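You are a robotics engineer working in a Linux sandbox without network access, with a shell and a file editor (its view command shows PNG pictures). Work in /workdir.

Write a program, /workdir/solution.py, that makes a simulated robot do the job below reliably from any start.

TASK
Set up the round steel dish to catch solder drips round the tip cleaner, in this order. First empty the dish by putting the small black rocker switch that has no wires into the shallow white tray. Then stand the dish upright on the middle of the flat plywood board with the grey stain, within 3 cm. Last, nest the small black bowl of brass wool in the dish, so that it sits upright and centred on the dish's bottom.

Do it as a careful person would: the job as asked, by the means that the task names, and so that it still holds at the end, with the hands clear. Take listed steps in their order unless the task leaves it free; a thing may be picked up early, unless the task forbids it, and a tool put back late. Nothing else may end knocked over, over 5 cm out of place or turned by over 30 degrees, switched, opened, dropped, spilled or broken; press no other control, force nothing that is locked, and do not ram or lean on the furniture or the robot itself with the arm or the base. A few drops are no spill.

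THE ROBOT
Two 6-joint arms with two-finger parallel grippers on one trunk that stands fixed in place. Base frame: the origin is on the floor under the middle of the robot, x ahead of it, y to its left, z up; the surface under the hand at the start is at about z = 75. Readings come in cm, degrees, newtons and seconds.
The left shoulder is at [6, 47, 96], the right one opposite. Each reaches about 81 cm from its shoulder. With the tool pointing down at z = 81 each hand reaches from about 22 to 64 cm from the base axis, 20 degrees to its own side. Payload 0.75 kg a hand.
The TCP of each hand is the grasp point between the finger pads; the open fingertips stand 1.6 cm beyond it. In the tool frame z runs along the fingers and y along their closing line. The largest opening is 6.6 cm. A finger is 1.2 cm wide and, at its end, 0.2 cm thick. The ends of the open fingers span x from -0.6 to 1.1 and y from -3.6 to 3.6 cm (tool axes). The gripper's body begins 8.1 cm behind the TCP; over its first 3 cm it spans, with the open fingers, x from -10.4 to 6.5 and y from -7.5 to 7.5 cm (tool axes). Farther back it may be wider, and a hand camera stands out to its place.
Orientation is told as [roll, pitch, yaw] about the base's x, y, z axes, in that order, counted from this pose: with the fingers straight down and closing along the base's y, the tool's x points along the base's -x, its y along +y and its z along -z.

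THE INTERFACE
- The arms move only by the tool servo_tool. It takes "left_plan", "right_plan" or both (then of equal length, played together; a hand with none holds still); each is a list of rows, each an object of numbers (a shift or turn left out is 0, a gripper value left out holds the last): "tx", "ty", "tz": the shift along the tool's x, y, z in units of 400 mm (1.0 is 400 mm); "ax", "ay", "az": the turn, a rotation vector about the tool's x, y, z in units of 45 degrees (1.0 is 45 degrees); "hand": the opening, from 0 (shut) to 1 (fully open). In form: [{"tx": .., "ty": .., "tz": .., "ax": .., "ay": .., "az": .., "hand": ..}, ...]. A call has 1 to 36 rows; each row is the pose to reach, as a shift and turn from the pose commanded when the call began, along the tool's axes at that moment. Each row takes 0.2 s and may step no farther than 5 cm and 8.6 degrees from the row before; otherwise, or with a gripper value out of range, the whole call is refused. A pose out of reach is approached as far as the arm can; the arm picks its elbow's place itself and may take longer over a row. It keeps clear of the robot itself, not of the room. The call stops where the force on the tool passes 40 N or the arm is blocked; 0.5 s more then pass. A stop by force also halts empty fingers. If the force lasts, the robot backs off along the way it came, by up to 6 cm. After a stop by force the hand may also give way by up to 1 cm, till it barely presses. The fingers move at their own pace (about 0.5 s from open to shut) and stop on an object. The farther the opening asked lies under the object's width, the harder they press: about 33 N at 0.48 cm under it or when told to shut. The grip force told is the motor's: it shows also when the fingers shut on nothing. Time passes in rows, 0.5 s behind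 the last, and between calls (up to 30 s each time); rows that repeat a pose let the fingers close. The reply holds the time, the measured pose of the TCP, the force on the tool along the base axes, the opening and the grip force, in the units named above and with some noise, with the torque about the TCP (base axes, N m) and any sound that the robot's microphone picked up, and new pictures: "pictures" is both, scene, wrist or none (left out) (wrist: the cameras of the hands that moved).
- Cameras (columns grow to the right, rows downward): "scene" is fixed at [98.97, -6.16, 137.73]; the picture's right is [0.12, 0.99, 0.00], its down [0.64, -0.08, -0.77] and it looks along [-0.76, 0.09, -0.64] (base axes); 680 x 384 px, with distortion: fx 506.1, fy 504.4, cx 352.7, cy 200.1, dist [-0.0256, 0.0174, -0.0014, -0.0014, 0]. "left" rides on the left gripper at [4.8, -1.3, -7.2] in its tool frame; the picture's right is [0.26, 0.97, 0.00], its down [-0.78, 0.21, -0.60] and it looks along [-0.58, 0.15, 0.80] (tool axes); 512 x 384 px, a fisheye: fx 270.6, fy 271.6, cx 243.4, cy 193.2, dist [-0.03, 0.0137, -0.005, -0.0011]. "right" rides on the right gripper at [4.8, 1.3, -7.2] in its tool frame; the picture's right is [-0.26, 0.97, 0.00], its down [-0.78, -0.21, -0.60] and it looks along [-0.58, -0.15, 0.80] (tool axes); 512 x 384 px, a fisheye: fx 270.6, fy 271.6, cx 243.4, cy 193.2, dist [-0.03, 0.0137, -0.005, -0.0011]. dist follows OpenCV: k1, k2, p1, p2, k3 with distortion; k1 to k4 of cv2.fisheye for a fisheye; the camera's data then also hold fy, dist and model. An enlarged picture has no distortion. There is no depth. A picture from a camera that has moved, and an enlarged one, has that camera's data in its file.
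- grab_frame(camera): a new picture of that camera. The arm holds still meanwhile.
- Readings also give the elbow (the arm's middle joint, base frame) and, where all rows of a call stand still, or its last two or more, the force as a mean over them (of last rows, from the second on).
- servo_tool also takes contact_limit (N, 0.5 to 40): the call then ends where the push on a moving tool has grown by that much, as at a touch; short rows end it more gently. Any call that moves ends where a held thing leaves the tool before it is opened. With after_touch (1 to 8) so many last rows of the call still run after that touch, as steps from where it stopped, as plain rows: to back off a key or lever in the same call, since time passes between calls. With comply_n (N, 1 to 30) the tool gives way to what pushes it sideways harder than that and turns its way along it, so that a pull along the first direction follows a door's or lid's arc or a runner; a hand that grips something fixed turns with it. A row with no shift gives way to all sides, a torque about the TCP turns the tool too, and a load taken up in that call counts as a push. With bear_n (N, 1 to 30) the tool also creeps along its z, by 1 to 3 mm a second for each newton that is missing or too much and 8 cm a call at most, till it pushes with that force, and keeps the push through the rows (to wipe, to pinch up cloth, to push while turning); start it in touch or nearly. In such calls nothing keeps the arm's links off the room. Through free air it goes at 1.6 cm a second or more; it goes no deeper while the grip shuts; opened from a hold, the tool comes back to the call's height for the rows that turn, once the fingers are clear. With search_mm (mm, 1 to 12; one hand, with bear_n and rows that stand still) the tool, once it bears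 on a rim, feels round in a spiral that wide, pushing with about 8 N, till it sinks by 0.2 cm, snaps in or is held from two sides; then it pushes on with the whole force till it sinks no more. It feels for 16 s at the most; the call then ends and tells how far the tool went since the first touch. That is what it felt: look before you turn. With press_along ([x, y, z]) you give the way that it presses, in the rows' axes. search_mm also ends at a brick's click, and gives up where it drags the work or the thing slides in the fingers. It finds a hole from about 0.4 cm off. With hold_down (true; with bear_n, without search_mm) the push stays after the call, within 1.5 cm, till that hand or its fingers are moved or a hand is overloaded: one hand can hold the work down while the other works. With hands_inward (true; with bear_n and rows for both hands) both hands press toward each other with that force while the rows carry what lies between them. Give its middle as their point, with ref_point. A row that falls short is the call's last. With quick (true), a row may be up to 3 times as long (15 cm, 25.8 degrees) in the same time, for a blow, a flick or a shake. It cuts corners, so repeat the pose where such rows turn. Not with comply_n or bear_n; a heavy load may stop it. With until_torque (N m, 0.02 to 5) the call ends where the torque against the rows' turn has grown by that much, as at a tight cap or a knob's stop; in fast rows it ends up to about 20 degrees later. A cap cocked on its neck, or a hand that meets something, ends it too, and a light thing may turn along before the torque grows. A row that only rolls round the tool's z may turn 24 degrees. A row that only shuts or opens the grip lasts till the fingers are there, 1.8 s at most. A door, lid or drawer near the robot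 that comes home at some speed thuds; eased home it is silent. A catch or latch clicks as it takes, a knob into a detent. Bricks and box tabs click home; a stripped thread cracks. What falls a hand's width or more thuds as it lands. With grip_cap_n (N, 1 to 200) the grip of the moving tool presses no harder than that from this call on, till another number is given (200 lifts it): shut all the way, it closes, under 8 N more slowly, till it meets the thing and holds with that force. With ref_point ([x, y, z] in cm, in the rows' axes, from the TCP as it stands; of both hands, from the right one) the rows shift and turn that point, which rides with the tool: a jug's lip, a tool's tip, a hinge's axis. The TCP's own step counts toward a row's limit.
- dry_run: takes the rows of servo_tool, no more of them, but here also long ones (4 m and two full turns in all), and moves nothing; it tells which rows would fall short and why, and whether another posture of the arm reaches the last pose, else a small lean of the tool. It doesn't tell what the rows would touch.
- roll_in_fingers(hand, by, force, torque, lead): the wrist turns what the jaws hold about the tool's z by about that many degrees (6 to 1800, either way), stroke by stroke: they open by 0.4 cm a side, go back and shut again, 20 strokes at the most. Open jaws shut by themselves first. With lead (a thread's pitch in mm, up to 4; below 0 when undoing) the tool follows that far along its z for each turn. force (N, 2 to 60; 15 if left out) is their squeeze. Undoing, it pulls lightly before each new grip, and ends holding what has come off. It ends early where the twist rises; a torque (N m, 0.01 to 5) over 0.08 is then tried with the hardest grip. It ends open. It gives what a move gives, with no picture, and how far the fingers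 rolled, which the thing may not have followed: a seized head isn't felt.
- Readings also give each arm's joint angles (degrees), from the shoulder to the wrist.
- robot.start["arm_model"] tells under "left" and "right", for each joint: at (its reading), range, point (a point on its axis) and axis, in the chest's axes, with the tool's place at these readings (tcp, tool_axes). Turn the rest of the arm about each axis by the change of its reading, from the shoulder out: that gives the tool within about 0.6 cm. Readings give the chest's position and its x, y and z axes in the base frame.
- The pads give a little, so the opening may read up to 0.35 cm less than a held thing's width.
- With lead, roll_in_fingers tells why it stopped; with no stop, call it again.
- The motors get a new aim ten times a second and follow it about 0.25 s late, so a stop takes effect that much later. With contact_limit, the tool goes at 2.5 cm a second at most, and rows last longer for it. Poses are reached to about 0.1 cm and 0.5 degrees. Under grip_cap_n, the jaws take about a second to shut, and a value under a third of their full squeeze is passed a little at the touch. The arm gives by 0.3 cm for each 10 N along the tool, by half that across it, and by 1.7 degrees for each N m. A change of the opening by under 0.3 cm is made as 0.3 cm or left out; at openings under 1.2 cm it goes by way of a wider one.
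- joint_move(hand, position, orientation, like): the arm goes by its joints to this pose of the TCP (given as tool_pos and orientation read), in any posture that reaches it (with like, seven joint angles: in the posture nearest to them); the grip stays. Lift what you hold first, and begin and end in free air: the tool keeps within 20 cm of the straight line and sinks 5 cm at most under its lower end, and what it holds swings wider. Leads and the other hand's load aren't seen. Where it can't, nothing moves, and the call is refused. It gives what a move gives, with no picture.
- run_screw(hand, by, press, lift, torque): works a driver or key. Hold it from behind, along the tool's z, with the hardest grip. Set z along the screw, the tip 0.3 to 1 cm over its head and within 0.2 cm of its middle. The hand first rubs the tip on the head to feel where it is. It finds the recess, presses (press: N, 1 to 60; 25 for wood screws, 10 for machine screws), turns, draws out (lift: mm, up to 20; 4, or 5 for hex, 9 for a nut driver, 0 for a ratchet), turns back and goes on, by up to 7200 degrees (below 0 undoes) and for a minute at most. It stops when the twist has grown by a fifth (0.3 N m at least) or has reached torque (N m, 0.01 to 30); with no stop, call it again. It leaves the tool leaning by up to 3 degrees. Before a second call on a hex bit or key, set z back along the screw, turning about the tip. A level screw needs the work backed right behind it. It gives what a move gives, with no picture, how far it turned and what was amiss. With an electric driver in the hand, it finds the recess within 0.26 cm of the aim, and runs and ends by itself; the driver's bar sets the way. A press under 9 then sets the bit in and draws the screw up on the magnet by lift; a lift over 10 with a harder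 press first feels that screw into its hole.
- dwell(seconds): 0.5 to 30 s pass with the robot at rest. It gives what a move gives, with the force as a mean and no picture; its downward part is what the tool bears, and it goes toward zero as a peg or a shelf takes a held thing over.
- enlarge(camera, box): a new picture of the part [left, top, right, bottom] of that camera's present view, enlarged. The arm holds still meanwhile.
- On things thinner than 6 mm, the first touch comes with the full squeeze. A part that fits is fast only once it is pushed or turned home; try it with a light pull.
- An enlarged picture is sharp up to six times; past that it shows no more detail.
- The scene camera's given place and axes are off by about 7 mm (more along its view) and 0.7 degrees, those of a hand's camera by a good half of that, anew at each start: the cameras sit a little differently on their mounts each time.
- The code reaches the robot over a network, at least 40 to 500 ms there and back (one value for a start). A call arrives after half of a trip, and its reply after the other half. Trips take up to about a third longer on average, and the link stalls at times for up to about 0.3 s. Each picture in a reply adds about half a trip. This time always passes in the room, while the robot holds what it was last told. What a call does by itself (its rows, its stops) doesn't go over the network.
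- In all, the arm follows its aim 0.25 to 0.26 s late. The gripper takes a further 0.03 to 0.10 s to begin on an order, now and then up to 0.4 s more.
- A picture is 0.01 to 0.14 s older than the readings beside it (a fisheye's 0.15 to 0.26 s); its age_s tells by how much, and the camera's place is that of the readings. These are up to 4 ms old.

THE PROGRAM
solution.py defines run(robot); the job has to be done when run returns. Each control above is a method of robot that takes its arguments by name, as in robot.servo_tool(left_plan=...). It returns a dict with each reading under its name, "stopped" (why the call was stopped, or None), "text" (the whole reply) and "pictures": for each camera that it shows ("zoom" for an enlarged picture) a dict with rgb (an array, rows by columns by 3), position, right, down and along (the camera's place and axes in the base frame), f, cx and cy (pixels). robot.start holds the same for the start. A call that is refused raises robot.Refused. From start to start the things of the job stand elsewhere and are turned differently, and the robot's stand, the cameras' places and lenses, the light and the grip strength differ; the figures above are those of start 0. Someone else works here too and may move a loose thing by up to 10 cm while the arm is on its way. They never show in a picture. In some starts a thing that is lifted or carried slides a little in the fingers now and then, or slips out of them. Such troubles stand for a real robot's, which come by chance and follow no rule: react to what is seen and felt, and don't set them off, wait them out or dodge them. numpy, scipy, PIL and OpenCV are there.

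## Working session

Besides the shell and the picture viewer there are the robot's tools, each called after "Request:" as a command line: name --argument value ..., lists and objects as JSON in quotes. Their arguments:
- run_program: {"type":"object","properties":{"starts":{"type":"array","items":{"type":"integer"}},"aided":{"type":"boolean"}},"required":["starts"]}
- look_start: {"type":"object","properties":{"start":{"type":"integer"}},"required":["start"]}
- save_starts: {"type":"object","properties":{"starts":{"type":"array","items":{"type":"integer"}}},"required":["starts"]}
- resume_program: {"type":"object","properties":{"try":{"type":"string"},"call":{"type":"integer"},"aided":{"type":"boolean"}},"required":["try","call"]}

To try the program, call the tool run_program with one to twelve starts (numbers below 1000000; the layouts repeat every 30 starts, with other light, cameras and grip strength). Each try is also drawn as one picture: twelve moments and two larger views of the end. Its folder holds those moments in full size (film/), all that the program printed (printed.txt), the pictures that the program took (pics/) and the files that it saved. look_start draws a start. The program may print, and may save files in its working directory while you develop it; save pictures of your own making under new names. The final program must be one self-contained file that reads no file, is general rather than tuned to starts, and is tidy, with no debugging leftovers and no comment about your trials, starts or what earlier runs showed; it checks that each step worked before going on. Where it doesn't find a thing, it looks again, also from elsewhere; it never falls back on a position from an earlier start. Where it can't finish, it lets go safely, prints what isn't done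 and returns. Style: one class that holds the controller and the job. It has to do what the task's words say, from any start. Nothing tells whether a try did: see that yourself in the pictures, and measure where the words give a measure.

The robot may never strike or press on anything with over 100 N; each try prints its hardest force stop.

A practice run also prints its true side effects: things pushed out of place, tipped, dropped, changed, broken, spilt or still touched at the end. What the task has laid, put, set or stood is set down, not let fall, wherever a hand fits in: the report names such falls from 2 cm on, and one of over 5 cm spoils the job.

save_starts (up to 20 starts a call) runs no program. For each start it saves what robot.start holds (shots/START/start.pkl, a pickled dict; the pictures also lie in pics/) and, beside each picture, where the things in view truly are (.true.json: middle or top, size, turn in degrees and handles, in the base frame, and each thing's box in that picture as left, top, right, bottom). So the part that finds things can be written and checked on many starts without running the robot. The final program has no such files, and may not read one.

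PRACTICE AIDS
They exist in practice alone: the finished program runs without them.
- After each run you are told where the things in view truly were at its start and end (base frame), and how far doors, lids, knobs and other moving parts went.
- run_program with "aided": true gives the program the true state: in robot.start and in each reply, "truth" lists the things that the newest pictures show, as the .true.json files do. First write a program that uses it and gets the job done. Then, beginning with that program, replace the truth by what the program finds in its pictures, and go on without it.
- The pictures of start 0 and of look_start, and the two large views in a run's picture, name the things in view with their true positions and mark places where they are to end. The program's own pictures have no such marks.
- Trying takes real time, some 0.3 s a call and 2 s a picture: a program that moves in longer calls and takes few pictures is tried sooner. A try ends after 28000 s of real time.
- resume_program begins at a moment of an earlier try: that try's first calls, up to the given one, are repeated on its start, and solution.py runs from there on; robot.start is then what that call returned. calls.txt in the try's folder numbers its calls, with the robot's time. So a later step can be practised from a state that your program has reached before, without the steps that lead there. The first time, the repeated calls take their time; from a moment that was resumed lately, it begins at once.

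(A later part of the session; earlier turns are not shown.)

View /workdir/runs/039_start28/film.png

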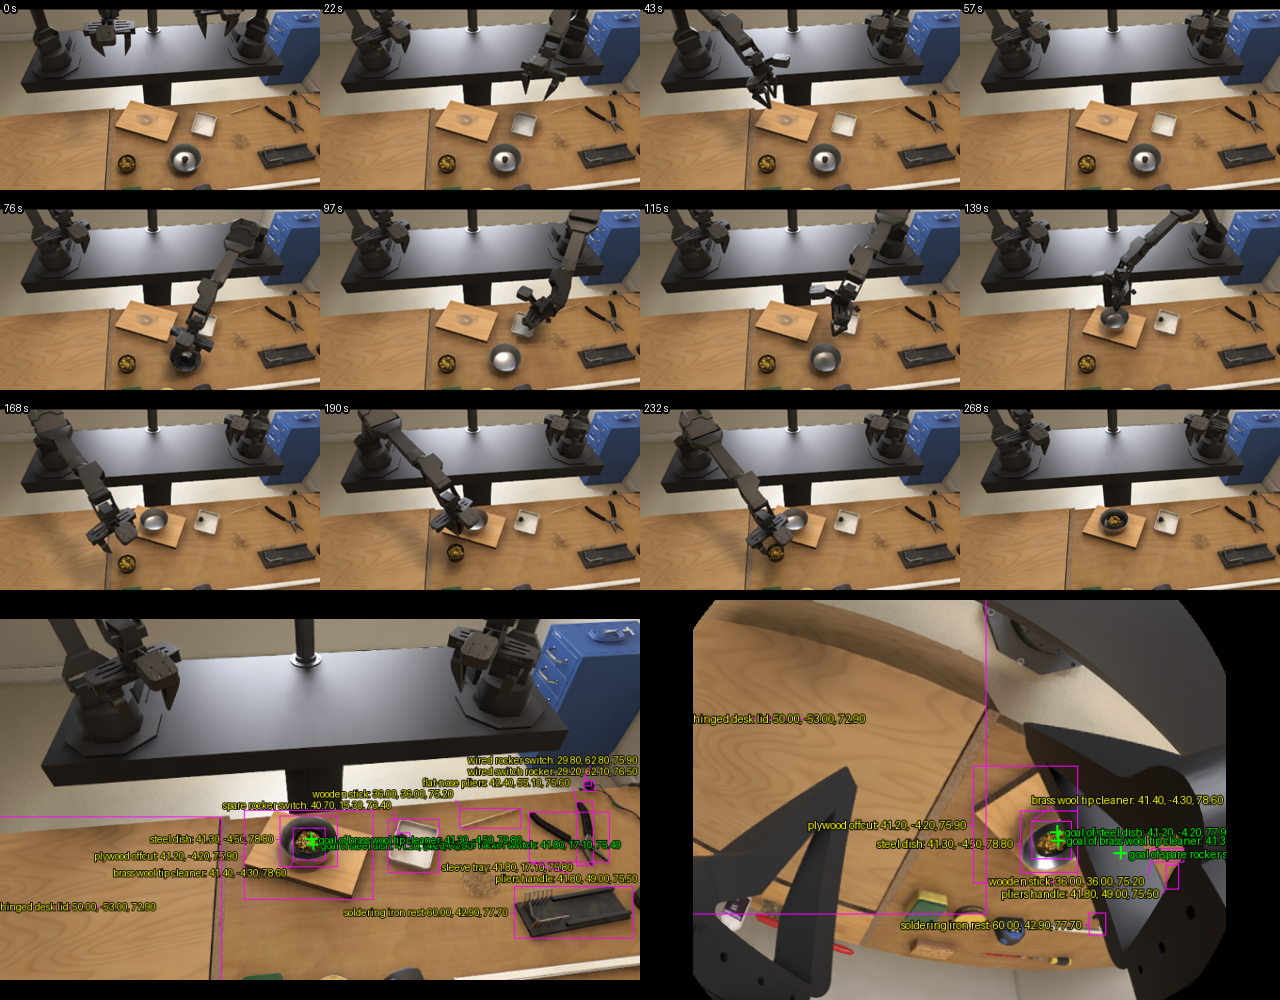

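View /workdir/runs/039_start25/film.png

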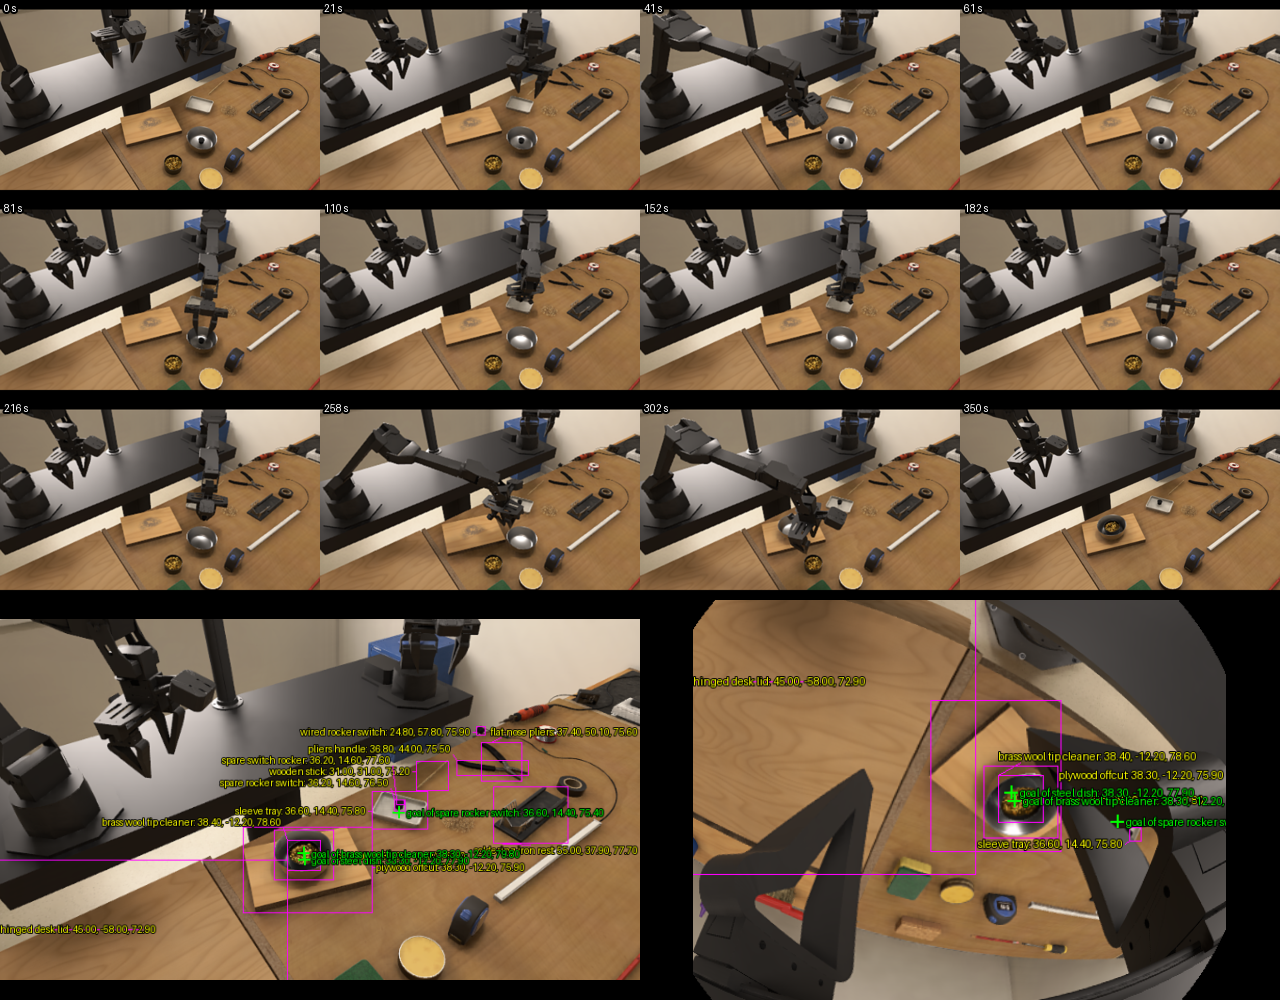

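```bash
cd /workdir; cat solution.py | sed -n 1,420p
```

```text
"""Set up the steel dish to catch solder drips round the tip cleaner.

The switch goes from the dish into the tray, the dish onto the middle of the
board, and the bowl of brass wool into the dish.

Lengths are in cm and angles in degrees. A pose is a 4 x 4 matrix in the base
frame; the pose of a thing is that of the middle of its underside.
"""
from itertools import cycle, product
from types import SimpleNamespace

import cv2
import numpy as np
from scipy.optimize import least_squares, lsq_linear
from scipy.spatial.transform import Rotation

HANDS = ("left", "right")
OTHER = {"left": "right", "right": "left"}
SIDE = {"left": 1, "right": -1}
JOINTS = [0, 1, 3, 4, 5, 6]
UP = np.array([0.0, 0.0, 1.0])
TABLE = 75.0

# The widest opening, the length from the wrist to the TCP and the elbow's least bend.
OPEN = 6.6
HAND = 20.0
STRAIGHTEST = 14.0

# The middle and the depth of the bench that the hands reach, the middles of its
# quarters and how far to look round each.
BENCH = np.array([45.0, 1.0, TABLE])
BENCH_X = (24.0, 64.0)
QUARTERS = np.array([(x, y, TABLE) for x in (31, 52) for y in (20, -15)])
WIDE = 20.0

# Where a parked arm's TCP, wrist and elbow are, seen from its shoulder.
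PARKED = np.array([(26.0, 0, 6), (26, 0, 26), (12, 0, 27)])

# What goes onto or into what, in this order.
STEPS = {"switch": "tray", "dish": "board", "bowl": "dish"}

# size: the radius or half sides. top, near, floor: the heights of the top edge, of
# the edge that bounds the thing on the camera's side and of its bearing face.
# taper: how much narrower it gets for each cm down. look: how it differs from the
# wooden table. level: the least of that measure just inside its outline. slack: by
# how many times a picture's noise its edges may be off. proof: the share of its
# outline that has to agree for it to be believed at a new place.
THINGS = {
    "board": SimpleNamespace(size=(11.0, 7.5), top=1.8, near=1.8, floor=1.8, taper=0.0,
                             look="light", level=0.8, slack=4.0, proof=0.8),
    "tray": SimpleNamespace(size=(5.5, 4.25), top=1.6, near=1.55, floor=0.4, taper=0.3,
                            look="grey", level=0.2, slack=4.0, proof=0.8),
    "dish": SimpleNamespace(size=(5.47,), top=4.1, near=4.1, floor=0.4, taper=0.19,
                            look="grey", level=0.1, slack=4.0, proof=0.83),
    "bowl": SimpleNamespace(size=(3.0,), top=2.8, near=0.0, floor=2.8, taper=0.0,
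                            look="dark", level=-0.6, slack=2.0, proof=0.7),
    "switch": SimpleNamespace(size=(1.16,), top=2.0, near=0.7, floor=2.0, taper=0.18,
                              look="dark", level=-0.45, slack=2.0, proof=0.72),
}

# The bowl also shows by its mouth, and at any tilt by the wire frame of its edges.
MOUTH = SimpleNamespace(size=(2.92,), top=2.8, near=2.8, taper=0.0, look="brass", level=1.2)
WIRE = SimpleNamespace(look="detail")

# The step in a colour measure that makes a clear edge.
CONTRAST = 0.12

# The tilts and headings at which to look for a fallen bowl; its outline is alike from both ends.
FALLEN = [(tip, yaw)
          for tip, count in ((90, 32), (105, 24), (120, 24), (135, 18), (150, 12), (165, 6), (180, 1))
          for yaw in np.arange(0, 180 if tip == 90 else 360, 360 / count)]

# What turns the bowl over in its own frame, and the tilts at which to let go of it when it is held
# from its top, its side or its underside; from these it settles a quarter turn nearer upright.
FLIP = np.array([[1.0, 0, 0, 0], [0, -1, 0, 0], [0, 0, -1, MOUTH.top], [0, 0, 0, 1]])
LET_GO = [(0,), (35, 45, 55), (90, 104)]

# The opening that goes round each thing, the force that holds it, and the
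# openings that show it to be held.
GRIPS = {
    "switch": SimpleNamespace(opening=3.2, force=12, held=(1.2, 2.7)),
    "dish": SimpleNamespace(opening=2.6, force=200, held=(0.06, 1.2)),
    "bowl": SimpleNamespace(opening=OPEN, force=20, held=(2.0, 6.4)),
}

# How far short of a grasp the hand stops to look.
APPROACH = (10, 4.5, 2.5, 0)

# How far off centre the dish and the bowl may stand.
CENTRED = {"dish": 1.5, "bowl": 0.55}

# A place that both hands reach, the cost of setting a thing down there on its
# way, and the cost from which on a pose can't be taken.
BETWEEN = np.array([41.0, 0.0, TABLE])
DETOUR = 6.0
HOPELESS = 16.0

# What each hand looks at to calibrate, how far short of it, and with what roll.
STATIONS = {
    "left": [("tray", 6, 0), ("board", 26, -35), ("dish", 6, 35), ("dish", 30, 0), ("bowl", 6, -20)],
    "right": [("board", 22, 0), ("bowl", 6, 35), ("dish", 32, -35), ("dish", 6, 0), ("board", 6, 20)],
}

# How far the joints' zeros and the scene camera's pose may be off.
JOINT_DOUBT = np.array([1.2, 0.4, 0.4, 3.0, 1.0, 3.0])
SCENE_DOUBT = np.array([1.0, 1.0, 1.0, 0.7, 0.7, 0.7])

# Friction holds each joint this far behind its aim. The shoulder's lag grows with
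# its angle: the table gives angles, and the lag there while it falls and rises.
LAG = np.array([0.1, 0.0, 0.15, 0.12, 0.17, 0.15])
SHOULDER_LAG = ([-10, 19, 40, 60], [-0.9, -1.2, -2.2, -2.4], [0.8, 0.8, 0.3, 0.25])

# The point between the pads that grips, in the tool's frame.
PADS = np.array([0.25, 0.0, 0.7])

# The open finger on the tool's +y side: the edges that the hand's camera sees,
# and corners that enclose its blade and its root.
FINGER_EDGES = [
    ((1.587, 5.049, -1.989), (0.890, 3.700, 1.352), 14),
    ((0.601, 3.300, 1.692), (0.101, 3.300, 1.698), 5),
    ((-0.245, 3.326, 1.414), (-1.788, 3.738, -2.996), 16),
]
FINGER_TIP = [(-0.15, 3.3, 1.7), (0.85, 3.3, 1.7), (0.85, 3.55, 1.7), (-0.15, 3.55, 1.7)]
FINGER_MIDDLE = [(-1.8, 3.75, -3.0), (-1.8, 5.45, -3.0), (2.0, 4.0, -3.0), (1.85, 5.45, -3.0)]
FINGER_ROOT = [(2.2, 4.2, -4.4), (2.2, 6.6, -4.4), (-1.8, 4.4, -7.5), (-1.8, 7.2, -7.5)]

# The gripper's body and its camera, as the middles and half sides of boxes.
BODY = [((0, 0, -9.0), (3.0, 7.5, 2.0)), ((-2, 0, -11.0), (8.5, 3.0, 4.0))]
CORNERS = np.array(np.meshgrid([-1, 1], [-1, 1], [-1, 1])).reshape(3, -1).T


def frame(shift=(0, 0, 0), turn=(0, 0, 0)):
    """The pose with this place and this rotation vector."""
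    pose = np.eye(4)
    pose[:3, :3] = cv2.Rodrigues(np.radians(np.array(turn, float)))[0]
    pose[:3, 3] = shift
    return pose


def nudged(pose, change):
    """The pose shifted, and turned about its own place, along the base axes."""
    result = frame(turn=change[3:]) @ pose
    result[:3, 3] = pose[:3, 3] + change[:3]
    return result


def difference(pose, start):
    """The change that nudges start into pose."""
    turn = Rotation.from_matrix(pose[:3, :3] @ start[:3, :3].T).as_rotvec(degrees=True)
    return np.r_[pose[:3, 3] - start[:3, 3], turn]


def apply(pose, points):
    """These points of a pose's own frame in the frame that the pose is given in."""
    return np.asarray(points, float) @ pose[:3, :3].T + pose[:3, 3]


def pointing(point, heading, lean, roll=0.0):
    """The tool's pose with the fingers down, leaning towards heading."""
    return frame(point, heading * UP) @ frame(turn=(0, 180 - lean, 0)) @ frame(turn=roll * UP)


def tilt(pose):
    """How far a pose is from upright."""
    return np.degrees(np.arccos(np.clip(pose[2, 2], -1, 1)))


def turns(grasp):
    """Quarter turns from a thing's top to where it is grasped: 1 at its side, 2 at its underside."""
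    return 1 + round(grasp[2, 2])


def unit(vectors):
    return vectors / (np.linalg.norm(vectors, axis=-1, keepdims=True) + 1e-9)


def filled(corners):
    """Points spread through the convex body with these corners."""
    first, second = np.triu_indices(len(corners), 1)
    shares = np.linspace(0, 1, 7)[:, None, None]
    return (corners[first] * shares + corners[second] * (1 - shares)).reshape(-1, 3)


def sample(image, pixels):
    """The image's interpolated values at these pixels; 0 outside it."""
    pixels = np.clip(pixels, -1e4, 1e4).astype(np.float32)
    return cv2.remap(image, pixels, None, cv2.INTER_LINEAR)


def nearest(image, pixels):
    """The image's values at the pixels nearest to these."""
    cells = np.clip(np.rint(pixels), 0, np.subtract(image.shape[::-1], 1)).astype(int)
    return image[cells[..., 1], cells[..., 0]]


class DripCatcher:
    """Controller and job."""

    def __init__(self, robot):
        self.robot = robot
        self.reading = robot.start
        self.arms = {hand: self.read_arm(hand) for hand in HANDS}
        self.rest = {hand: self.parking(hand) for hand in HANDS}
        self.way = {hand: np.zeros(6) for hand in HANDS}
        self.aim = {hand: self.told_pose(hand) for hand in HANDS}
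        self.mount = {hand: np.eye(4) for hand in HANDS}
        self.error = {camera: np.zeros(6) for camera in HANDS + ("scene",)}
        self.place = {}
        self.held = {}
        self.done = set()
        self.dropped = set()

    # ------------------------------------------------------------ arm model

    def read_arm(self, hand):
        """An arm's six moving joints and its tool in the base frame."""
        model = self.robot.start["arm_model"][hand]
        chest = np.array(self.robot.start["chest position"])
        axes = np.array(model["axis"])[JOINTS]
        tool = frame(chest + model["tcp"])
        tool[:3, :3] = Rotation.from_matrix(np.array(model["tool_axes"]).T).as_matrix()
        limits = np.array(model["range"])[JOINTS] + [1.0, -1.0]
        limits[2, 0] = STRAIGHTEST
        return SimpleNamespace(
            at=np.array(model["at"])[JOINTS], limits=limits.T,
            axes=axes / np.linalg.norm(axes, axis=1, keepdims=True),
            points=np.array(model["point"])[JOINTS] + chest, tool=tool)

    def angles(self, hand):
        return np.array(self.reading[hand + "_joint angles"])[JOINTS]

    def forward(self, hand, angles):
        """The tool's pose at these joint angles, and the joints' axes and places."""
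        arm, link, axes, points = self.arms[hand], np.eye(4), [], []
        for axis, point, angle in zip(arm.axes, arm.points, angles - arm.at):
            axes.append(link[:3, :3] @ axis)
            points.append(apply(link, point))
            joint = frame(turn=axis * angle)
            joint[:3, 3] = point - joint[:3, :3] @ point
            link = link @ joint
        return link @ arm.tool, np.array(axes), np.array(points)

    def inverse(self, hand, goal, angles):
        """The joint angles near the given ones that bring the tool closest to goal."""
        for _ in range(30):
            pose, axes, points = self.forward(hand, angles)
            jacobian = np.c_[np.radians(np.cross(axes, pose[:3, 3] - points)), axes]
            bounds = np.clip(self.arms[hand].limits - angles, -20, 20)
            step = lsq_linear(jacobian.T, difference(goal, pose), bounds, "bvls").x
            angles = angles + step
            if np.abs(step).max() < 0.005:
                break
        return angles

    def told_pose(self, hand):
        """The tool's pose as the robot reads it."""
        pose = frame(self.reading[hand + "_tool_pos"])
        turn = Rotation.from_euler("xyz", self.reading[hand + "_orientation"], degrees=True)
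        pose[:3, :3] = turn.as_matrix() @ np.diag([-1.0, 1.0, -1.0])
        return pose

    def correction(self, hand, angles, error):
        """What takes a told pose to the true one if the joint readings are off by error."""
        true, told = self.forward(hand, angles + error)[0], self.forward(hand, angles)[0]
        return true @ np.linalg.inv(told)

    def tool(self, hand):
        """The tool's calibrated pose."""
        return self.correction(hand, self.angles(hand), self.error[hand]) @ self.told_pose(hand)

    def opening(self, hand):
        return self.reading[hand + "_grip_width"]

    # --------------------------------------------------------------- motion

    @staticmethod
    def lag(angles, way):
        """How far the joints trail their aims after moving this way (1 up, -1 down)."""
        falling, rising = (np.interp(angles[1], SHOULDER_LAG[0], lags) for lags in SHOULDER_LAG[1:])
        lag = LAG * way
        lag[1] = np.interp(way[1], [-1, 1], [falling, rising])
        return lag

    def follow(self, hand, poses):
        """Run the tool through these poses, leading each joint by its lag. False if stopped."""
        error, angles, way, aims = self.error[hand], self.angles(hand), self.way[hand], [self.aim[hand]]
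        offset = difference(aims[0], self.forward(hand, angles + self.lag(angles, way))[0])
        for pose in poses:
            step = self.inverse(hand, pose, angles + error) - error - angles
            step[np.abs(step) < np.where(step * way > 0, 0.02, 0.1)] = 0
            angles, way = angles + step, np.where(step == 0, way, np.sign(step))
            aim = nudged(self.forward(hand, angles + self.lag(angles, way))[0], offset)
            last, stride = aims[-1], difference(aim, aims[-1])
            count = int(max(np.linalg.norm(stride[:3]) / 4, np.linalg.norm(stride[3:]) / 7)) + 1
            aims += [nudged(last, stride * (part + 1) / count) for part in range(count)]
        self.way[hand] = way
        return self.send(hand, aims[1:])

    def send(self, hand, aims):
        """Command these poses, one a row. False if the arm is stopped or falls short."""
        for first in range(0, len(aims), 36):
            origin, rows = np.linalg.inv(self.aim[hand]), []
            for aim in aims[first:first + 36]:
                values = difference(origin @ aim, np.eye(4)) / [40, 40, 40, 45, 45, 45]
                rows.append(dict(zip(("tx", "ty", "tz", "ax", "ay", "az"), values.tolist())))
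            self.reading, self.aim[hand] = self.robot.servo_tool(**{hand + "_plan": rows}), aim
            if self.reading["stopped"] or "out of reach" in self.reading["text"]:
                self.aim[hand], self.way[hand] = self.told_pose(hand), np.zeros(6)
                return False
        return True

    def line(self, hand, goal, pace):
        """Poses from here to goal that start and end gently, at most pace (cm) apart."""
        start = self.tool(hand)
        change = difference(goal, start)
        length = max(np.linalg.norm(change[:3]), np.linalg.norm(change[3:]) / 2.5)
        share = np.linspace(0, 1, int(1.5 * length / pace) + 3)[1:]
        return [nudged(start, change * s * s * (3 - 2 * s)) for s in share]

    def trim(self, hand, goal, depth=0.2):
        """Close in on goal by swinging the wrist alone, which moves most finely."""
        for _ in range(6):
            tool = self.tool(hand)
            x, y, z = apply(np.linalg.inv(tool), goal[:3, 3])
            if np.hypot(x, y) < 0.1 and abs(z) < depth:
                return True
            swing = frame(-HAND * UP, np.degrees([-y, x, 0]) / HAND) @ frame(HAND * UP)
            pose = tool @ swing if abs(z) < depth and np.hypot(x, y) < 0.6 else goal
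            if np.linalg.norm([x, y, z]) > 1.5 or not self.follow(hand, [pose] * 2):
                return False
        return np.linalg.norm(self.tool(hand)[:3, 3] - goal[:3, 3]) < 2 * depth

    def move(self, hand, goal, pace=2.0):
        return self.follow(hand, self.line(hand, goal, pace))

    def grip(self, hand, width, force=200):
        rows = [{"hand": width / OPEN}] * 2
        self.reading = self.robot.servo_tool(**{hand + "_plan": rows}, grip_cap_n=force)

    def strain(self, hand, pose):
        """How awkward a pose is for an arm: about 0 when easy, over 10 when out of reach."""
        arm = self.arms[hand]
        upper, fore, tool = np.linalg.norm(
            np.diff(np.vstack([arm.points[[1, 2, 4]], arm.tool[:3, 3]]), axis=0), axis=1)
        x, y, z = apply(pose, -tool * UP) - arm.points[1]
        span = np.linalg.norm([x, y, z])
        inner = np.array([span ** 2 + upper ** 2 - fore ** 2, span ** 2 + fore ** 2 - upper ** 2])
        inner = np.arccos(np.minimum(inner / (2 * span * np.array([upper, fore])), 1.0))
        lift, slope = np.degrees(inner + np.arcsin(z / span) * np.array([1, -1]))
        heading = frame(turn=np.degrees(np.arctan2(y, x)) * UP)
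        ahead, aside, above = (heading @ frame(turn=(0, slope, 0)))[:3, :3].T @ pose[:3, 2]
        bend, twist = np.degrees([np.arccos(ahead), np.arctan2(aside, -above)])
        roll = np.degrees(np.arccos(np.clip(-heading[:3, 0] @ pose[:3, 0], -1, 1)))
        slack = upper + fore - span
        excess = [(3.3 - slack) / 0.7, (6 - slack) / 3, (15 - lift) / 2, (22 - bend) / 8,
                  (bend - 105) / 5, abs(twist) / 50, roll / 150, (roll - 105) / 10]
        return (np.maximum(excess, 0) ** 2).sum()

    def heading(self, hand, point):
        """The direction of point as seen from an arm's shoulder."""
        x, y, _ = point - self.arms[hand].points[1]
        return np.degrees(np.arctan2(y, x))

    def withdraw(self, hand):
        """Draw the hand back along its fingers till it is above all things."""
        tool = self.tool(hand)
        if tool[2, 3] < TABLE + 10:
            self.move(hand, tool @ frame(UP * (TABLE + 11 - tool[2, 3]) / min(tool[2, 2], -0.6)), 0.8)

    def parking(self, hand):
        """The pose at rest in which an arm hides least of the bench from the scene camera."""
        eye, options = np.array(self.robot.start["pictures"]["scene"]["position"]), []
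        sights = unit(filled(BENCH + 1.5 * (QUARTERS - BENCH)) - eye)
        for heading in -SIDE[hand] * np.array([40, 80, 0]):
            arm = apply(frame(self.arms[hand].points[1], heading * UP), PARKED)
            room = np.linalg.norm(np.cross(filled(arm)[:, None] - eye, sights), axis=-1).min(axis=0)
            options.append((np.mean(room < 8) + 0.03 * (abs(heading) != 40), pointing(arm[0], heading, 0)))
        return min(options, key=lambda option: option[0])[1]

    def park(self, hand):
        """Take the hand out of the other's and the cameras' way."""
        self.withdraw(hand)
        if np.linalg.norm((self.tool(hand) - self.rest[hand])[:3, 3]) > 3:
            self.move(hand, self.rest[hand], 2.5)

    def look_at(self, hand, point, short=6, roll=0):
        """Take a picture of point from high up, with the wrist that much short of it."""
        self.park(OTHER[hand])
        self.withdraw(hand)
        shoulder, heading = self.arms[hand].points[1], self.heading(hand, point)
        distance = np.linalg.norm((point - shoulder)[:2])
        out = np.clip(distance - short, 28, 52)
        lean = np.clip(np.degrees(np.arctan2(distance - 4 - out, 37)), 0, 28)
        wrist = apply(frame([*shoulder[:2], TABLE + 37], heading * UP), [out, 0, 0])
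        self.move(hand, pointing(wrist, heading, lean, roll) @ frame(HAND * UP), 2.5)
        return self.look(hand)

    # -------------------------------------------------------------- cameras

    def make_view(self, camera, picture):
        """A picture with its camera's pose, its colour measures and its usable pixels."""
        told = frame(picture["position"])
        told[:3, :3] = Rotation.from_matrix(
            np.c_[picture["right"], picture["down"], picture["along"]]).as_matrix()
        view = SimpleNamespace(
            camera=camera, told=told, model=picture.get("model"), dist=picture.get("dist"),
            focal=np.array([picture["f"], picture.get("fy", picture["f"])]),
            centre=np.array([picture["cx"], picture["cy"]]),
            angles=self.angles(camera) if camera in HANDS else None)
        view.pose = self.camera_pose(view, self.error[camera])

        red, green, blue = cv2.split(cv2.GaussianBlur(picture["rgb"].astype(np.float32), (0, 0), 0.8))
        wood = (red > 60) & (green < 0.92 * red) & (blue < 0.8 * green)
        wood = wood if wood.mean() > 0.01 else red > 0
        level, tint = np.median(red[wood]), np.median(blue[wood] / red[wood])
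        red, blue = red / level, blue / level
        grey, shade = blue - tint * red, np.log(red + blue + 0.2)
        view.looks = {"dark": -red, "grey": grey, "light": red - 2 * np.maximum(grey - 0.1, 0),
                      "brass": (red - blue) / (red + blue + 0.05) - np.log(blue + 0.03) / 2,
                      "detail": shade - cv2.GaussianBlur(shade, (0, 0), 4)}
```

```bash
cd /workdir; cat solution.py | sed -n 420,800p
```

```text
                      "detail": shade - cv2.GaussianBlur(shade, (0, 0), 4)}
        view.wood = ((grey < 0.15 * red) & (red > 0.3)).astype(np.float32)

        free = (picture["rgb"].max(axis=2) > 2).astype(np.uint8)
        free = cv2.morphologyEx(free, cv2.MORPH_CLOSE, np.ones((15, 15)))
        view.free = cv2.erode(free, np.ones((7, 7)), borderValue=0).astype(np.float32)
        return self.masked(view, self.robot_parts(camera))

    def masked(self, view, parts):
        """The view without the pixels that these convex point sets cover."""
        hidden = np.zeros(view.free.shape, np.uint8)
        for part in parts:
            if (apply(np.linalg.inv(view.pose), part)[:, 2] > -3).all():
                pixels = np.clip(self.project(view, part), -3000, 3000).astype(np.int32)
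                cv2.fillConvexPoly(hidden, cv2.convexHull(pixels), 1)
        free = view.free * (cv2.dilate(hidden, np.ones((7, 7))) == 0)
        return SimpleNamespace(**{**vars(view), "free": free})

    def camera_pose(self, view, error):
        """Where a view's camera is if its pose, or its arm's joints, are off by error."""
        if view.camera == "scene":
            return nudged(view.told, error)
        return self.correction(view.camera, view.angles, error) @ view.told @ self.mount[view.camera]

    @staticmethod
    def hand_parts(opening):
        """Convex point sets in the tool's frame: four for the fingers, then the body."""
        fingers = [np.add(FINGER_MIDDLE + end, [0, (opening - OPEN) / 2, 0]) * [1, side, 1]
                   for end in (FINGER_TIP, FINGER_ROOT) for side in (1, -1)]
        return [filled(part) for part in fingers + [CORNERS * half + middle for middle, half in BODY]]

    def robot_parts(self, camera):
        """Convex point sets that enclose what of the robot may block this camera."""
        if camera in HANDS:
            return [apply(self.tool(camera), part) for part in self.hand_parts(self.opening(camera))[:4]]
        parts = []
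        for hand in HANDS:
            tool = self.tool(hand)
            joints = self.forward(hand, self.angles(hand) + self.error[hand])[2][[1, 2, 4]]
            joints = np.vstack([joints, apply(tool, -12 * UP)])[:, None] + 3.5 * CORNERS
            parts += [apply(tool, part) for part in self.hand_parts(self.opening(hand))]
            parts += [np.vstack(link) for link in zip(joints, joints[1:])]
        return parts

    @staticmethod
    def project(view, points, pose=None):
        """The pixels at which these points show, with the camera at its own or at this pose."""
        pose = view.pose if pose is None else pose
        x, y, z = np.moveaxis((points - pose[:3, 3]) @ pose[:3, :3], -1, 0)
        k = view.dist
        if view.model == "fisheye":
            radius = np.hypot(x, y) + 1e-9
            angle = np.arctan2(radius, z)
            bent = np.polyval([k[3], k[2], k[1], k[0], 1], np.minimum(angle, 1.3) ** 2)
            a, b = x * angle * bent / radius, y * angle * bent / radius
        else:
            a, b = x / np.maximum(z, 1e-3), y / np.maximum(z, 1e-3)
            if k is not None:
                r2 = a * a + b * b
                bent = 1 + r2 * (k[0] + r2 * (k[1] + r2 * k[4]))
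                a, b = (a * bent + 2 * k[2] * a * b + k[3] * (r2 + 2 * a * a),
                        b * bent + 2 * k[3] * a * b + k[2] * (r2 + 2 * b * b))
        return np.stack([a, b], axis=-1) * view.focal + view.centre

    def look(self, camera):
        return self.make_view(camera, self.robot.grab_frame(camera=camera)["pictures"][camera])

    def zoom(self, centre, reach):
        """The scene camera's enlarged view of what lies within reach of centre."""
        angle = np.radians(np.arange(0, 360, 15))
        ring = centre + reach * np.c_[np.cos(angle), np.sin(angle), 0 * angle]
        whole = self.make_view("scene", self.robot.start["pictures"]["scene"])
        pixels, size = self.project(whole, np.vstack([ring, ring + 4 * UP])), whole.free.shape[::-1]
        low = np.clip(pixels.min(axis=0), 0, np.subtract(size, 40))
        high = np.clip(pixels.max(axis=0), low + 39, size)
        reply = self.robot.enlarge(camera="scene", box=[int(value) for value in (*low, *high)])
        return self.make_view("scene", reply["pictures"]["zoom"])

    # ------------------------------------------------------- finding things

    @staticmethod
    def footprint(thing):
        """Points round a thing's outline, and the outward direction at each."""
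        size = thing.size
        if len(size) == 1:
            angle = np.radians(np.arange(0, 360, 5))
            outward = np.c_[np.cos(angle), np.sin(angle), 0 * angle]
            return size[0] * outward, outward
        along = np.tile(np.linspace(-0.8, 0.8, 14), 4)[:, None]
        outward = np.repeat([[1.0, 0, 0], [0, 1, 0], [-1, 0, 0], [0, -1, 0]], 14, axis=0)
        return (outward + along * np.cross(UP, outward)) * [*size, 0], outward

    def body(self, name):
        """Points round a thing's top and underside."""
        thing, (points, outward) = THINGS[name], self.footprint(THINGS[name])
        return np.vstack([points + thing.top * UP, points - thing.taper * thing.top * outward])

    def shape(self, view, name, pose):
        """What to look for: from close by, and against the steel, the bowl shows by its mouth."""
        if name != "bowl":
            return THINGS[name]
        eye = apply(np.linalg.inv(pose), view.pose[:3, 3])
        close = np.linalg.norm(eye) < 23
        if tilt(pose) > 12:
            return MOUTH if close and unit(eye)[2] > 0.5 else WIRE
        return MOUTH if close or "dish" in self.bearers(name, pose[:3, 3]) else THINGS[name]

    def outline(self, view, thing, pose):
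        """The edge points of a thing that bound it in this view, and their tangents."""
        eye = apply(np.linalg.inv(pose), view.pose[:3, 3])
        if thing is WIRE:
            points, tangents, shown = self.wire(eye)
            return points[shown], tangents[shown]
        points, outward = self.footprint(thing)
        far = points + thing.top * UP
        near = points - thing.taper * (thing.top - thing.near) * outward + thing.near * UP
        if len(thing.size) == 2:
            facing = ((eye - points) * outward).sum(axis=1, keepdims=True) > 0
            return np.where(facing, near, far), np.cross(UP, outward)
        rings = np.vstack([far, near])
        pixels = self.project(view, apply(pose, rings)).astype(np.float32)
        hull = cv2.convexHull(pixels, clockwise=True, returnPoints=False)[:, 0]
        hull = np.r_[hull, hull[0]]
        run = np.r_[0, np.cumsum(np.linalg.norm(np.diff(rings[hull], axis=0), axis=1))]
        stops = np.linspace(0, run[-1], 72, endpoint=False)
        points = np.column_stack([np.interp(stops, run, axis) for axis in rings[hull].T])
        return points, np.roll(points, -1, axis=0) - np.roll(points, 1, axis=0)

    def detect(self, view, name, centre, reach):
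        """The standing pose within reach of centre whose outline the picture bears out best."""
        thing, cell = self.shape(view, name, frame(centre)), 0.2
        rim, count = int(np.linalg.norm(thing.size) / cell) + 2, 2 * int(reach / cell) + 1
        steps = cell * np.arange(-(count // 2) - rim, count // 2 + rim + 1)
        x, y = np.meshgrid(centre[0] + steps, centre[1] + steps, indexing="ij")
        layers = []
        for height in (thing.top, thing.near):
            pixels = self.project(view, np.dstack([x, y, 0 * x + centre[2] + height]))
            plan = cv2.GaussianBlur(sample(view.looks[thing.look], pixels), (0, 0), 1.0)
            slope = np.array(np.gradient(-plan)) * (cv2.dilate(plan, np.ones((5, 5))) > thing.level)
            if name == "tray":
                slope *= cv2.dilate(sample(view.wood, pixels), np.ones((13, 13)))
            free = cv2.erode(sample(view.free, pixels), np.ones((3, 3)))
            layers.append((slope * free / np.maximum(np.hypot(*slope), 0.25 * CONTRAST), free))
        maps = []
        for angle in np.radians(np.arange(0, 360, 5)):
            c, s = np.float32(np.cos(angle)), np.float32(np.sin(angle))
            far, near = (np.array([c * slope[0] + s * slope[1], free]) for slope, free in layers)
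            maps.append(np.where((view.pose[0, 3] - x) * c + (view.pose[1, 3] - y) * s > 0, near, far))

        points, outward = self.footprint(thing)
        best, known = (-1.0, frame(centre)), self.place.get(name, frame())
        x, y = x[rim:-rim, rim:-rim], y[rim:-rim, rim:-rim]
        allowed = (x > BENCH_X[0]) & (x < BENCH_X[1]) if len(thing.size) == 2 else 1
        for turn in range(-90, 90, 5) if len(thing.size) == 2 else [0]:
            yaw = turn + np.degrees(np.arctan2(known[1, 0], known[0, 0]))
            cells = np.rint(apply(frame(turn=yaw * UP), points) / cell).astype(int) + rim
            ways = np.rint((np.degrees(np.arctan2(outward[:, 1], outward[:, 0])) + yaw) / 5).astype(int)
            total = sum(maps[way % 72][:, i:i + count, j:j + count] for (i, j, _), way in zip(cells, ways))
            score = total[0] / (np.maximum(total[1], 0.4 * len(points)) + 0.1 * len(points)) * 1.1
            score = score * allowed - (name in self.place) * abs(turn) / 900
            if score.max() > best[0]:
                spot = score.argmax()
                best = (score.max(), frame([x.flat[spot], y.flat[spot], centre[2]], yaw * UP))
        return best

    def wire(self, eyes):
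        """The bowl's edges and their tangents, and which show from these places in its frame."""
        thing, (ring, outward) = THINGS["bowl"], self.footprint(THINGS["bowl"])
        ring, outward, top = ring[::2], outward[::2], thing.top * UP
        facing = ((eyes - ring) * outward).sum(axis=-1) > 0
        grazing = facing != np.roll(facing, 1, axis=-1)
        between = (ring + np.roll(ring, 1, axis=0)) / 2
        points = [ring, ring + top] + [between + share * top for share in (0.2, 0.4, 0.6, 0.8)]
        tangents = [np.cross(UP, outward)] * 2 + [UP + 0 * ring] * 4
        shown = [facing | (eyes[..., 2] < 0), facing | (eyes[..., 2] > thing.top)] + [grazing] * 4
        return np.vstack(points), np.vstack(tangents), np.concatenate(shown, axis=-1)

    def detect_fallen(self, view, centre, reach):
        """Poses of the bowl within reach of centre, at any tilt, with the likeliest first."""
        steps = np.arange(-reach, reach + 0.1, 0.35)
        spots = centre + np.stack(np.meshgrid(steps, steps, 0), axis=-1).reshape(-1, 3)
        spots = spots[(spots[:, 0] > BENCH_X[0]) & (spots[:, 0] < BENCH_X[1])]
        spots[:, 2] = self.floor("bowl", spots)
        dark = cv2.GaussianBlur(view.looks["dark"], (0, 0), 2) > -0.7
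        core = self.project(view, spots[:, None] + 2.2 * UP + 0.6 * CORNERS)
        spots = spots[nearest(dark * view.free, core).mean(axis=1) > 0.7]
        down, right = np.gradient(cv2.GaussianBlur(view.looks["detail"], (0, 0), 1.3))
        slope = right + 1j * down
        slope = slope ** 2 / (np.abs(slope) ** 2 + (0.1 * CONTRAST) ** 2) * view.free
        options, inside = [], 0.8 * self.body("bowl")[::6] + 0.3 * UP
        for tip, yaw in FALLEN if len(spots) else []:
            pose = self.resting("bowl", frame(turn=yaw * UP) @ frame(turn=(0, tip, 0)))
            eyes = apply(np.linalg.inv(pose), view.pose[:3, 3] - spots[:, None])
            points, tangents, shown = self.wire(eyes)
            spot, edge = np.nonzero(shown)
            pixels, ahead = (self.project(view, apply(pose, line)[edge] + spots[spot])
                             for line in (points, points + 0.01 * tangents))
            along = (ahead - pixels) @ [1, 1j]
            score = np.bincount(spot, -(nearest(slope, pixels) * along.conj() ** 2).real / np.abs(along))
            score /= np.bincount(spot, np.abs(along))
            covered = self.project(view, apply(pose, inside) + spots[:, None])
            score *= nearest(dark, covered).mean(axis=1) ** 2
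            options.append((score.max(), frame(spots[score.argmax()]) @ pose))
        return [pose for _, pose in sorted(options, key=lambda option: -option[0])]

    def right_way_round(self, view, pose):
        """Whether the bowl's wool or smooth bottom shows as this pose has it; None if neither does."""
        eye = unit(apply(np.linalg.inv(pose), view.pose[:3, 3]) - MOUTH.top / 2 * UP)
        points = filled(0.6 * self.footprint(MOUTH)[0][::9]) + (eye[2] > 0) * (MOUTH.top - 0.3) * UP
        pixels = self.project(view, apply(pose, points))[None]
        free = sample(view.free, pixels) > 0.99
        if abs(eye[2]) < 0.3 or free.mean() < 0.3:
            return None
        rough, grey = (sample(view.looks[look], pixels)[free] for look in ("detail", "grey"))
        if eye[2] > 0:
            return bool(np.median(np.abs(rough)) > 0.05 and np.median(grey) < 0.08)
        return bool(np.percentile(np.abs(rough), 80) < 0.075)

    def stained(self, view, pose):
        """Whether the board's grey stain shows where this pose has its middle."""
        thing, greys = THINGS["board"], []
        for share in (0.15, 0.8):
            pixels = self.project(view, apply(pose, share * self.footprint(thing)[0] + thing.top * UP))
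            greys.append(np.median(nearest(view.looks["grey"] * view.free, pixels)))
        return greys[0] - greys[1] > 0.04

    def trace(self, view, look, pose, points, tangents, width):
        """The picture's edges within width (cm) of these outline points."""
        places = apply(pose, points)
        pixels = self.project(view, places)
        along = self.project(view, apply(pose, points + 0.01 * tangents)) - pixels
        across = along[:, ::-1] * [-1, 1] / np.linalg.norm(along, axis=1, keepdims=True)
        scale = view.focal[0] / np.linalg.norm(places.mean(axis=0) - view.pose[:3, 3])
        width = max(width * scale, 1.5)
        steps = np.arange(-width - 2, width + 2.01, 0.25)
        lines = pixels[:, None] + steps[:, None] * across[:, None]
        profile = sample(view.looks[look], lines)
        free = sample(view.free, lines) > 0.99
        fall = (profile[:, :-10] - profile[:, 10:]) * (free[:, :-10] & free[:, 10:])
        steps, fall = steps[5:-5], np.abs(fall) if look == "detail" else fall
        peak = (np.minimum(fall, 4 * CONTRAST) + 0.1 * fall) * np.exp(-0.5 * (steps / width) ** 2)
        close = np.abs(steps - steps[peak.argmax(axis=1), None]) <= 2
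        strength = (fall * close).max(axis=1)
        weight = np.maximum(fall * close - 0.6 * strength[:, None], 0) + 1e-9
        edges = pixels + across * (weight @ steps / weight.sum(axis=1))[:, None]
        seen = free[:, len(steps) // 2 - 3:len(steps) // 2 + 14].all(axis=1)
        found = seen & (strength > 0.35 * CONTRAST)
        if look == "grey":  # a missing edge tells nothing against the pale floor
            seen &= found | (nearest(view.looks[look], pixels + scale * across) < 2 * CONTRAST)
        return SimpleNamespace(view=view, points=points[found], edges=edges[found], across=across[found],
                               seen=seen.mean(), share=1 / len(points), noise=0.3 + 0.015 * scale)

    def misfit(self, trace, pose, camera=None):
        """How far a trace's edges lie from the outline at pose, in units of their noise."""
        pixels = self.project(trace.view, apply(pose, trace.points), camera)
        return ((pixels - trace.edges) * trace.across).sum(axis=1) / trace.noise

    def fit(self, view, look, outline, guess, doubt, widths, pivot=None, slack=2.0):
        """Fit an outline to the view's edges; doubt tells how far guess may be off about pivot.

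        The result tells what share of the outline is seen, and what share of that supports the fit.
        """
        pivot = frame(guess[:3, 3]) if pivot is None else pivot
        change, offset = np.zeros(6), np.linalg.inv(pivot) @ guess

        def moved(change):
            return pivot @ frame(change[:3], change[3:]) @ offset

        def residuals(change):
            edge = self.misfit(trace, moved(change))
            return np.r_[np.sign(edge) * np.sqrt(np.log1p(edge ** 2)), 2 * change / doubt]

        for width in widths:
            trace = self.trace(view, look, moved(change), *outline(moved(change)), width)
            change = least_squares(residuals, change, method="lm", x_scale=doubt, ftol=1e-4).x
        pose = moved(change)
        support = (np.abs(self.misfit(trace, pose)) < slack).sum() * trace.share / max(trace.seen, 0.4)
        return SimpleNamespace(pose=pose, trace=trace, seen=trace.seen, support=support)

    def fit_thing(self, view, name, guess, doubt, widths=(0.6, 0.3, 0.15), pivot=None):
        """Fit a thing's outline near guess; a bowl that is the wrong way round has no support."""
        thing = self.shape(view, name, guess)
        found = self.fit(view, thing.look, lambda pose: self.outline(view, thing, pose),
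                         guess, np.array(doubt, float), widths, pivot, THINGS[name].slack)
        if name == "bowl" and self.right_way_round(view, found.pose) is False:
            found.support = 0.0
        return found

    def fit_mount(self, view):
        """Find how a hand's camera sits on its mount from the outline of the open fingers."""
        points, tangents = [], []
        for side in (1, -1):
            for start, end, count in FINGER_EDGES:
                line = np.linspace(start, end, count) + [0, (self.opening(view.camera) - OPEN) / 2, 0]
                points.append(line * [1, side, 1])
                tangents.append(np.gradient(line, axis=0) * [side, 1, side])
        to_camera = np.linalg.inv(view.pose) @ self.tool(view.camera)
        points, tangents = apply(to_camera, np.vstack(points)), np.vstack(tangents) @ to_camera[:3, :3].T
        bare = SimpleNamespace(**{**vars(view), "pose": np.eye(4), "free": np.ones_like(view.free)})

        along = self.project(bare, points + 0.01 * tangents) - self.project(bare, points)
        across = 3 * along[:, ::-1] * [-1, 1] / np.linalg.norm(along, axis=1, keepdims=True)
        shifts = np.stack(np.meshgrid(*[np.linspace(-1, 1, 21)] * 3), axis=-1).reshape(-1, 1, 3)
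        pixels, light = self.project(bare, points + shifts), np.log(0.07 - view.looks["dark"])
        score = (sample(light, pixels + across) - sample(light, pixels - across)).mean(axis=1)
        found = self.fit(bare, "dark", lambda _: (points, tangents), frame(shifts[score.argmax(), 0]),
                         np.full(6, 0.4), widths=(0.3, 0.15, 0.1))
        if found.support > 0.6:
            self.mount[view.camera] = self.mount[view.camera] @ np.linalg.inv(found.pose)
            view.pose = self.camera_pose(view, self.error[view.camera])

    def calibrate(self, traces):
        """Adjust the joints' zeros, the scene camera and the things' places till all traces agree."""
        views = {id(trace.view): trace.view for group in traces.values() for trace in group}
        doubt = np.r_[JOINT_DOUBT, JOINT_DOUBT, SCENE_DOUBT, np.tile([5.0, 5.0, 20.0], len(traces))]

        def unpack(values):
            poses = {name: nudged(self.place[name], np.r_[x, y, 0, 0, 0, yaw])
                     for name, (x, y, yaw) in zip(traces, values[18:].reshape(-1, 3))}
            return dict(zip(self.error, values[:18].reshape(3, 6))), poses

        def residuals(values):
            errors, poses = unpack(values)
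            eyes = {key: self.camera_pose(view, errors[view.camera]) for key, view in views.items()}
            edges = [self.misfit(trace, poses[name], eyes[id(trace.view)])
                     for name, group in traces.items() for trace in group]
            return np.r_[np.concatenate(edges) / 3, values / doubt]

        values = np.zeros(len(doubt))
        for loss, scale in (("soft_l1", 4.0), ("cauchy", 1.0)):
            values = least_squares(residuals, values, loss=loss, f_scale=scale, x_scale=doubt,
                                   ftol=1e-3, max_nfev=20).x
        self.error, self.place = unpack(values)

    # ------------------------------------------------------------ the bench

    def outside(self, name, points):
        """How far these points lie outside a thing's outline, and how far above its top."""
        thing, local = THINGS[name], apply(np.linalg.inv(self.place[name]), points)
        flat = np.abs(local[..., :2]) if len(thing.size) == 2 else np.hypot(local[..., :1], local[..., 1:2])
        return (flat - thing.size).max(axis=-1), local[..., 2] - thing.top

    def larger(self, name):
        """The things found so far that this one could stand on or in."""
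        return [other for other in list(THINGS)[:list(THINGS).index(name)] if other in self.place]

    def bearers(self, name, point, margin=0.0):
        """The things that would be under or round a thing set down at point."""
        return [other for other in self.larger(name) if self.outside(other, point)[0] < margin]

    def floor(self, name, points):
        """The heights at which a thing set down at these points would stand."""
        floors = [(self.outside(other, points)[0] < 0) * (self.place[other][2, 3] + THINGS[other].floor)
                  for other in self.larger(name)]
        return np.max(floors, axis=0, initial=TABLE)

    def standing(self, name, point):
        """The pose of a thing set down upright at point."""
        return frame([point[0], point[1], self.floor(name, point)])

    def resting(self, name, turned):
        """The pose of a thing that is turned so and rests on the level with its middle over the origin."""
        points = apply(turned, self.body(name))
        return frame(-np.r_[points.mean(axis=0)[:2], points[:, 2].min()]) @ turned

    def middle(self, name):
        return apply(self.place[name], 0.6 * THINGS[name].top * UP)

    def in_way(self, name):
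        """The things that stay behind when this one is lifted."""
        return [other for other in self.place if other != name
                and not (name == "dish" and name in self.bearers(other, self.middle(other)))]

    def gap(self, name, points):
        """The least room between these points and the table or the walls of the other things."""
        gaps = [points[:, 2].min() - TABLE + 0.3]
        for other in self.in_way(name):
            thing, (aside, above) = THINGS[other], self.outside(other, points)
            if thing.floor < thing.top:
                aside = np.abs(aside + 0.1 - thing.taper * np.minimum(above, 0)) - 0.1
            gaps.append(np.maximum(aside, above).min())
```

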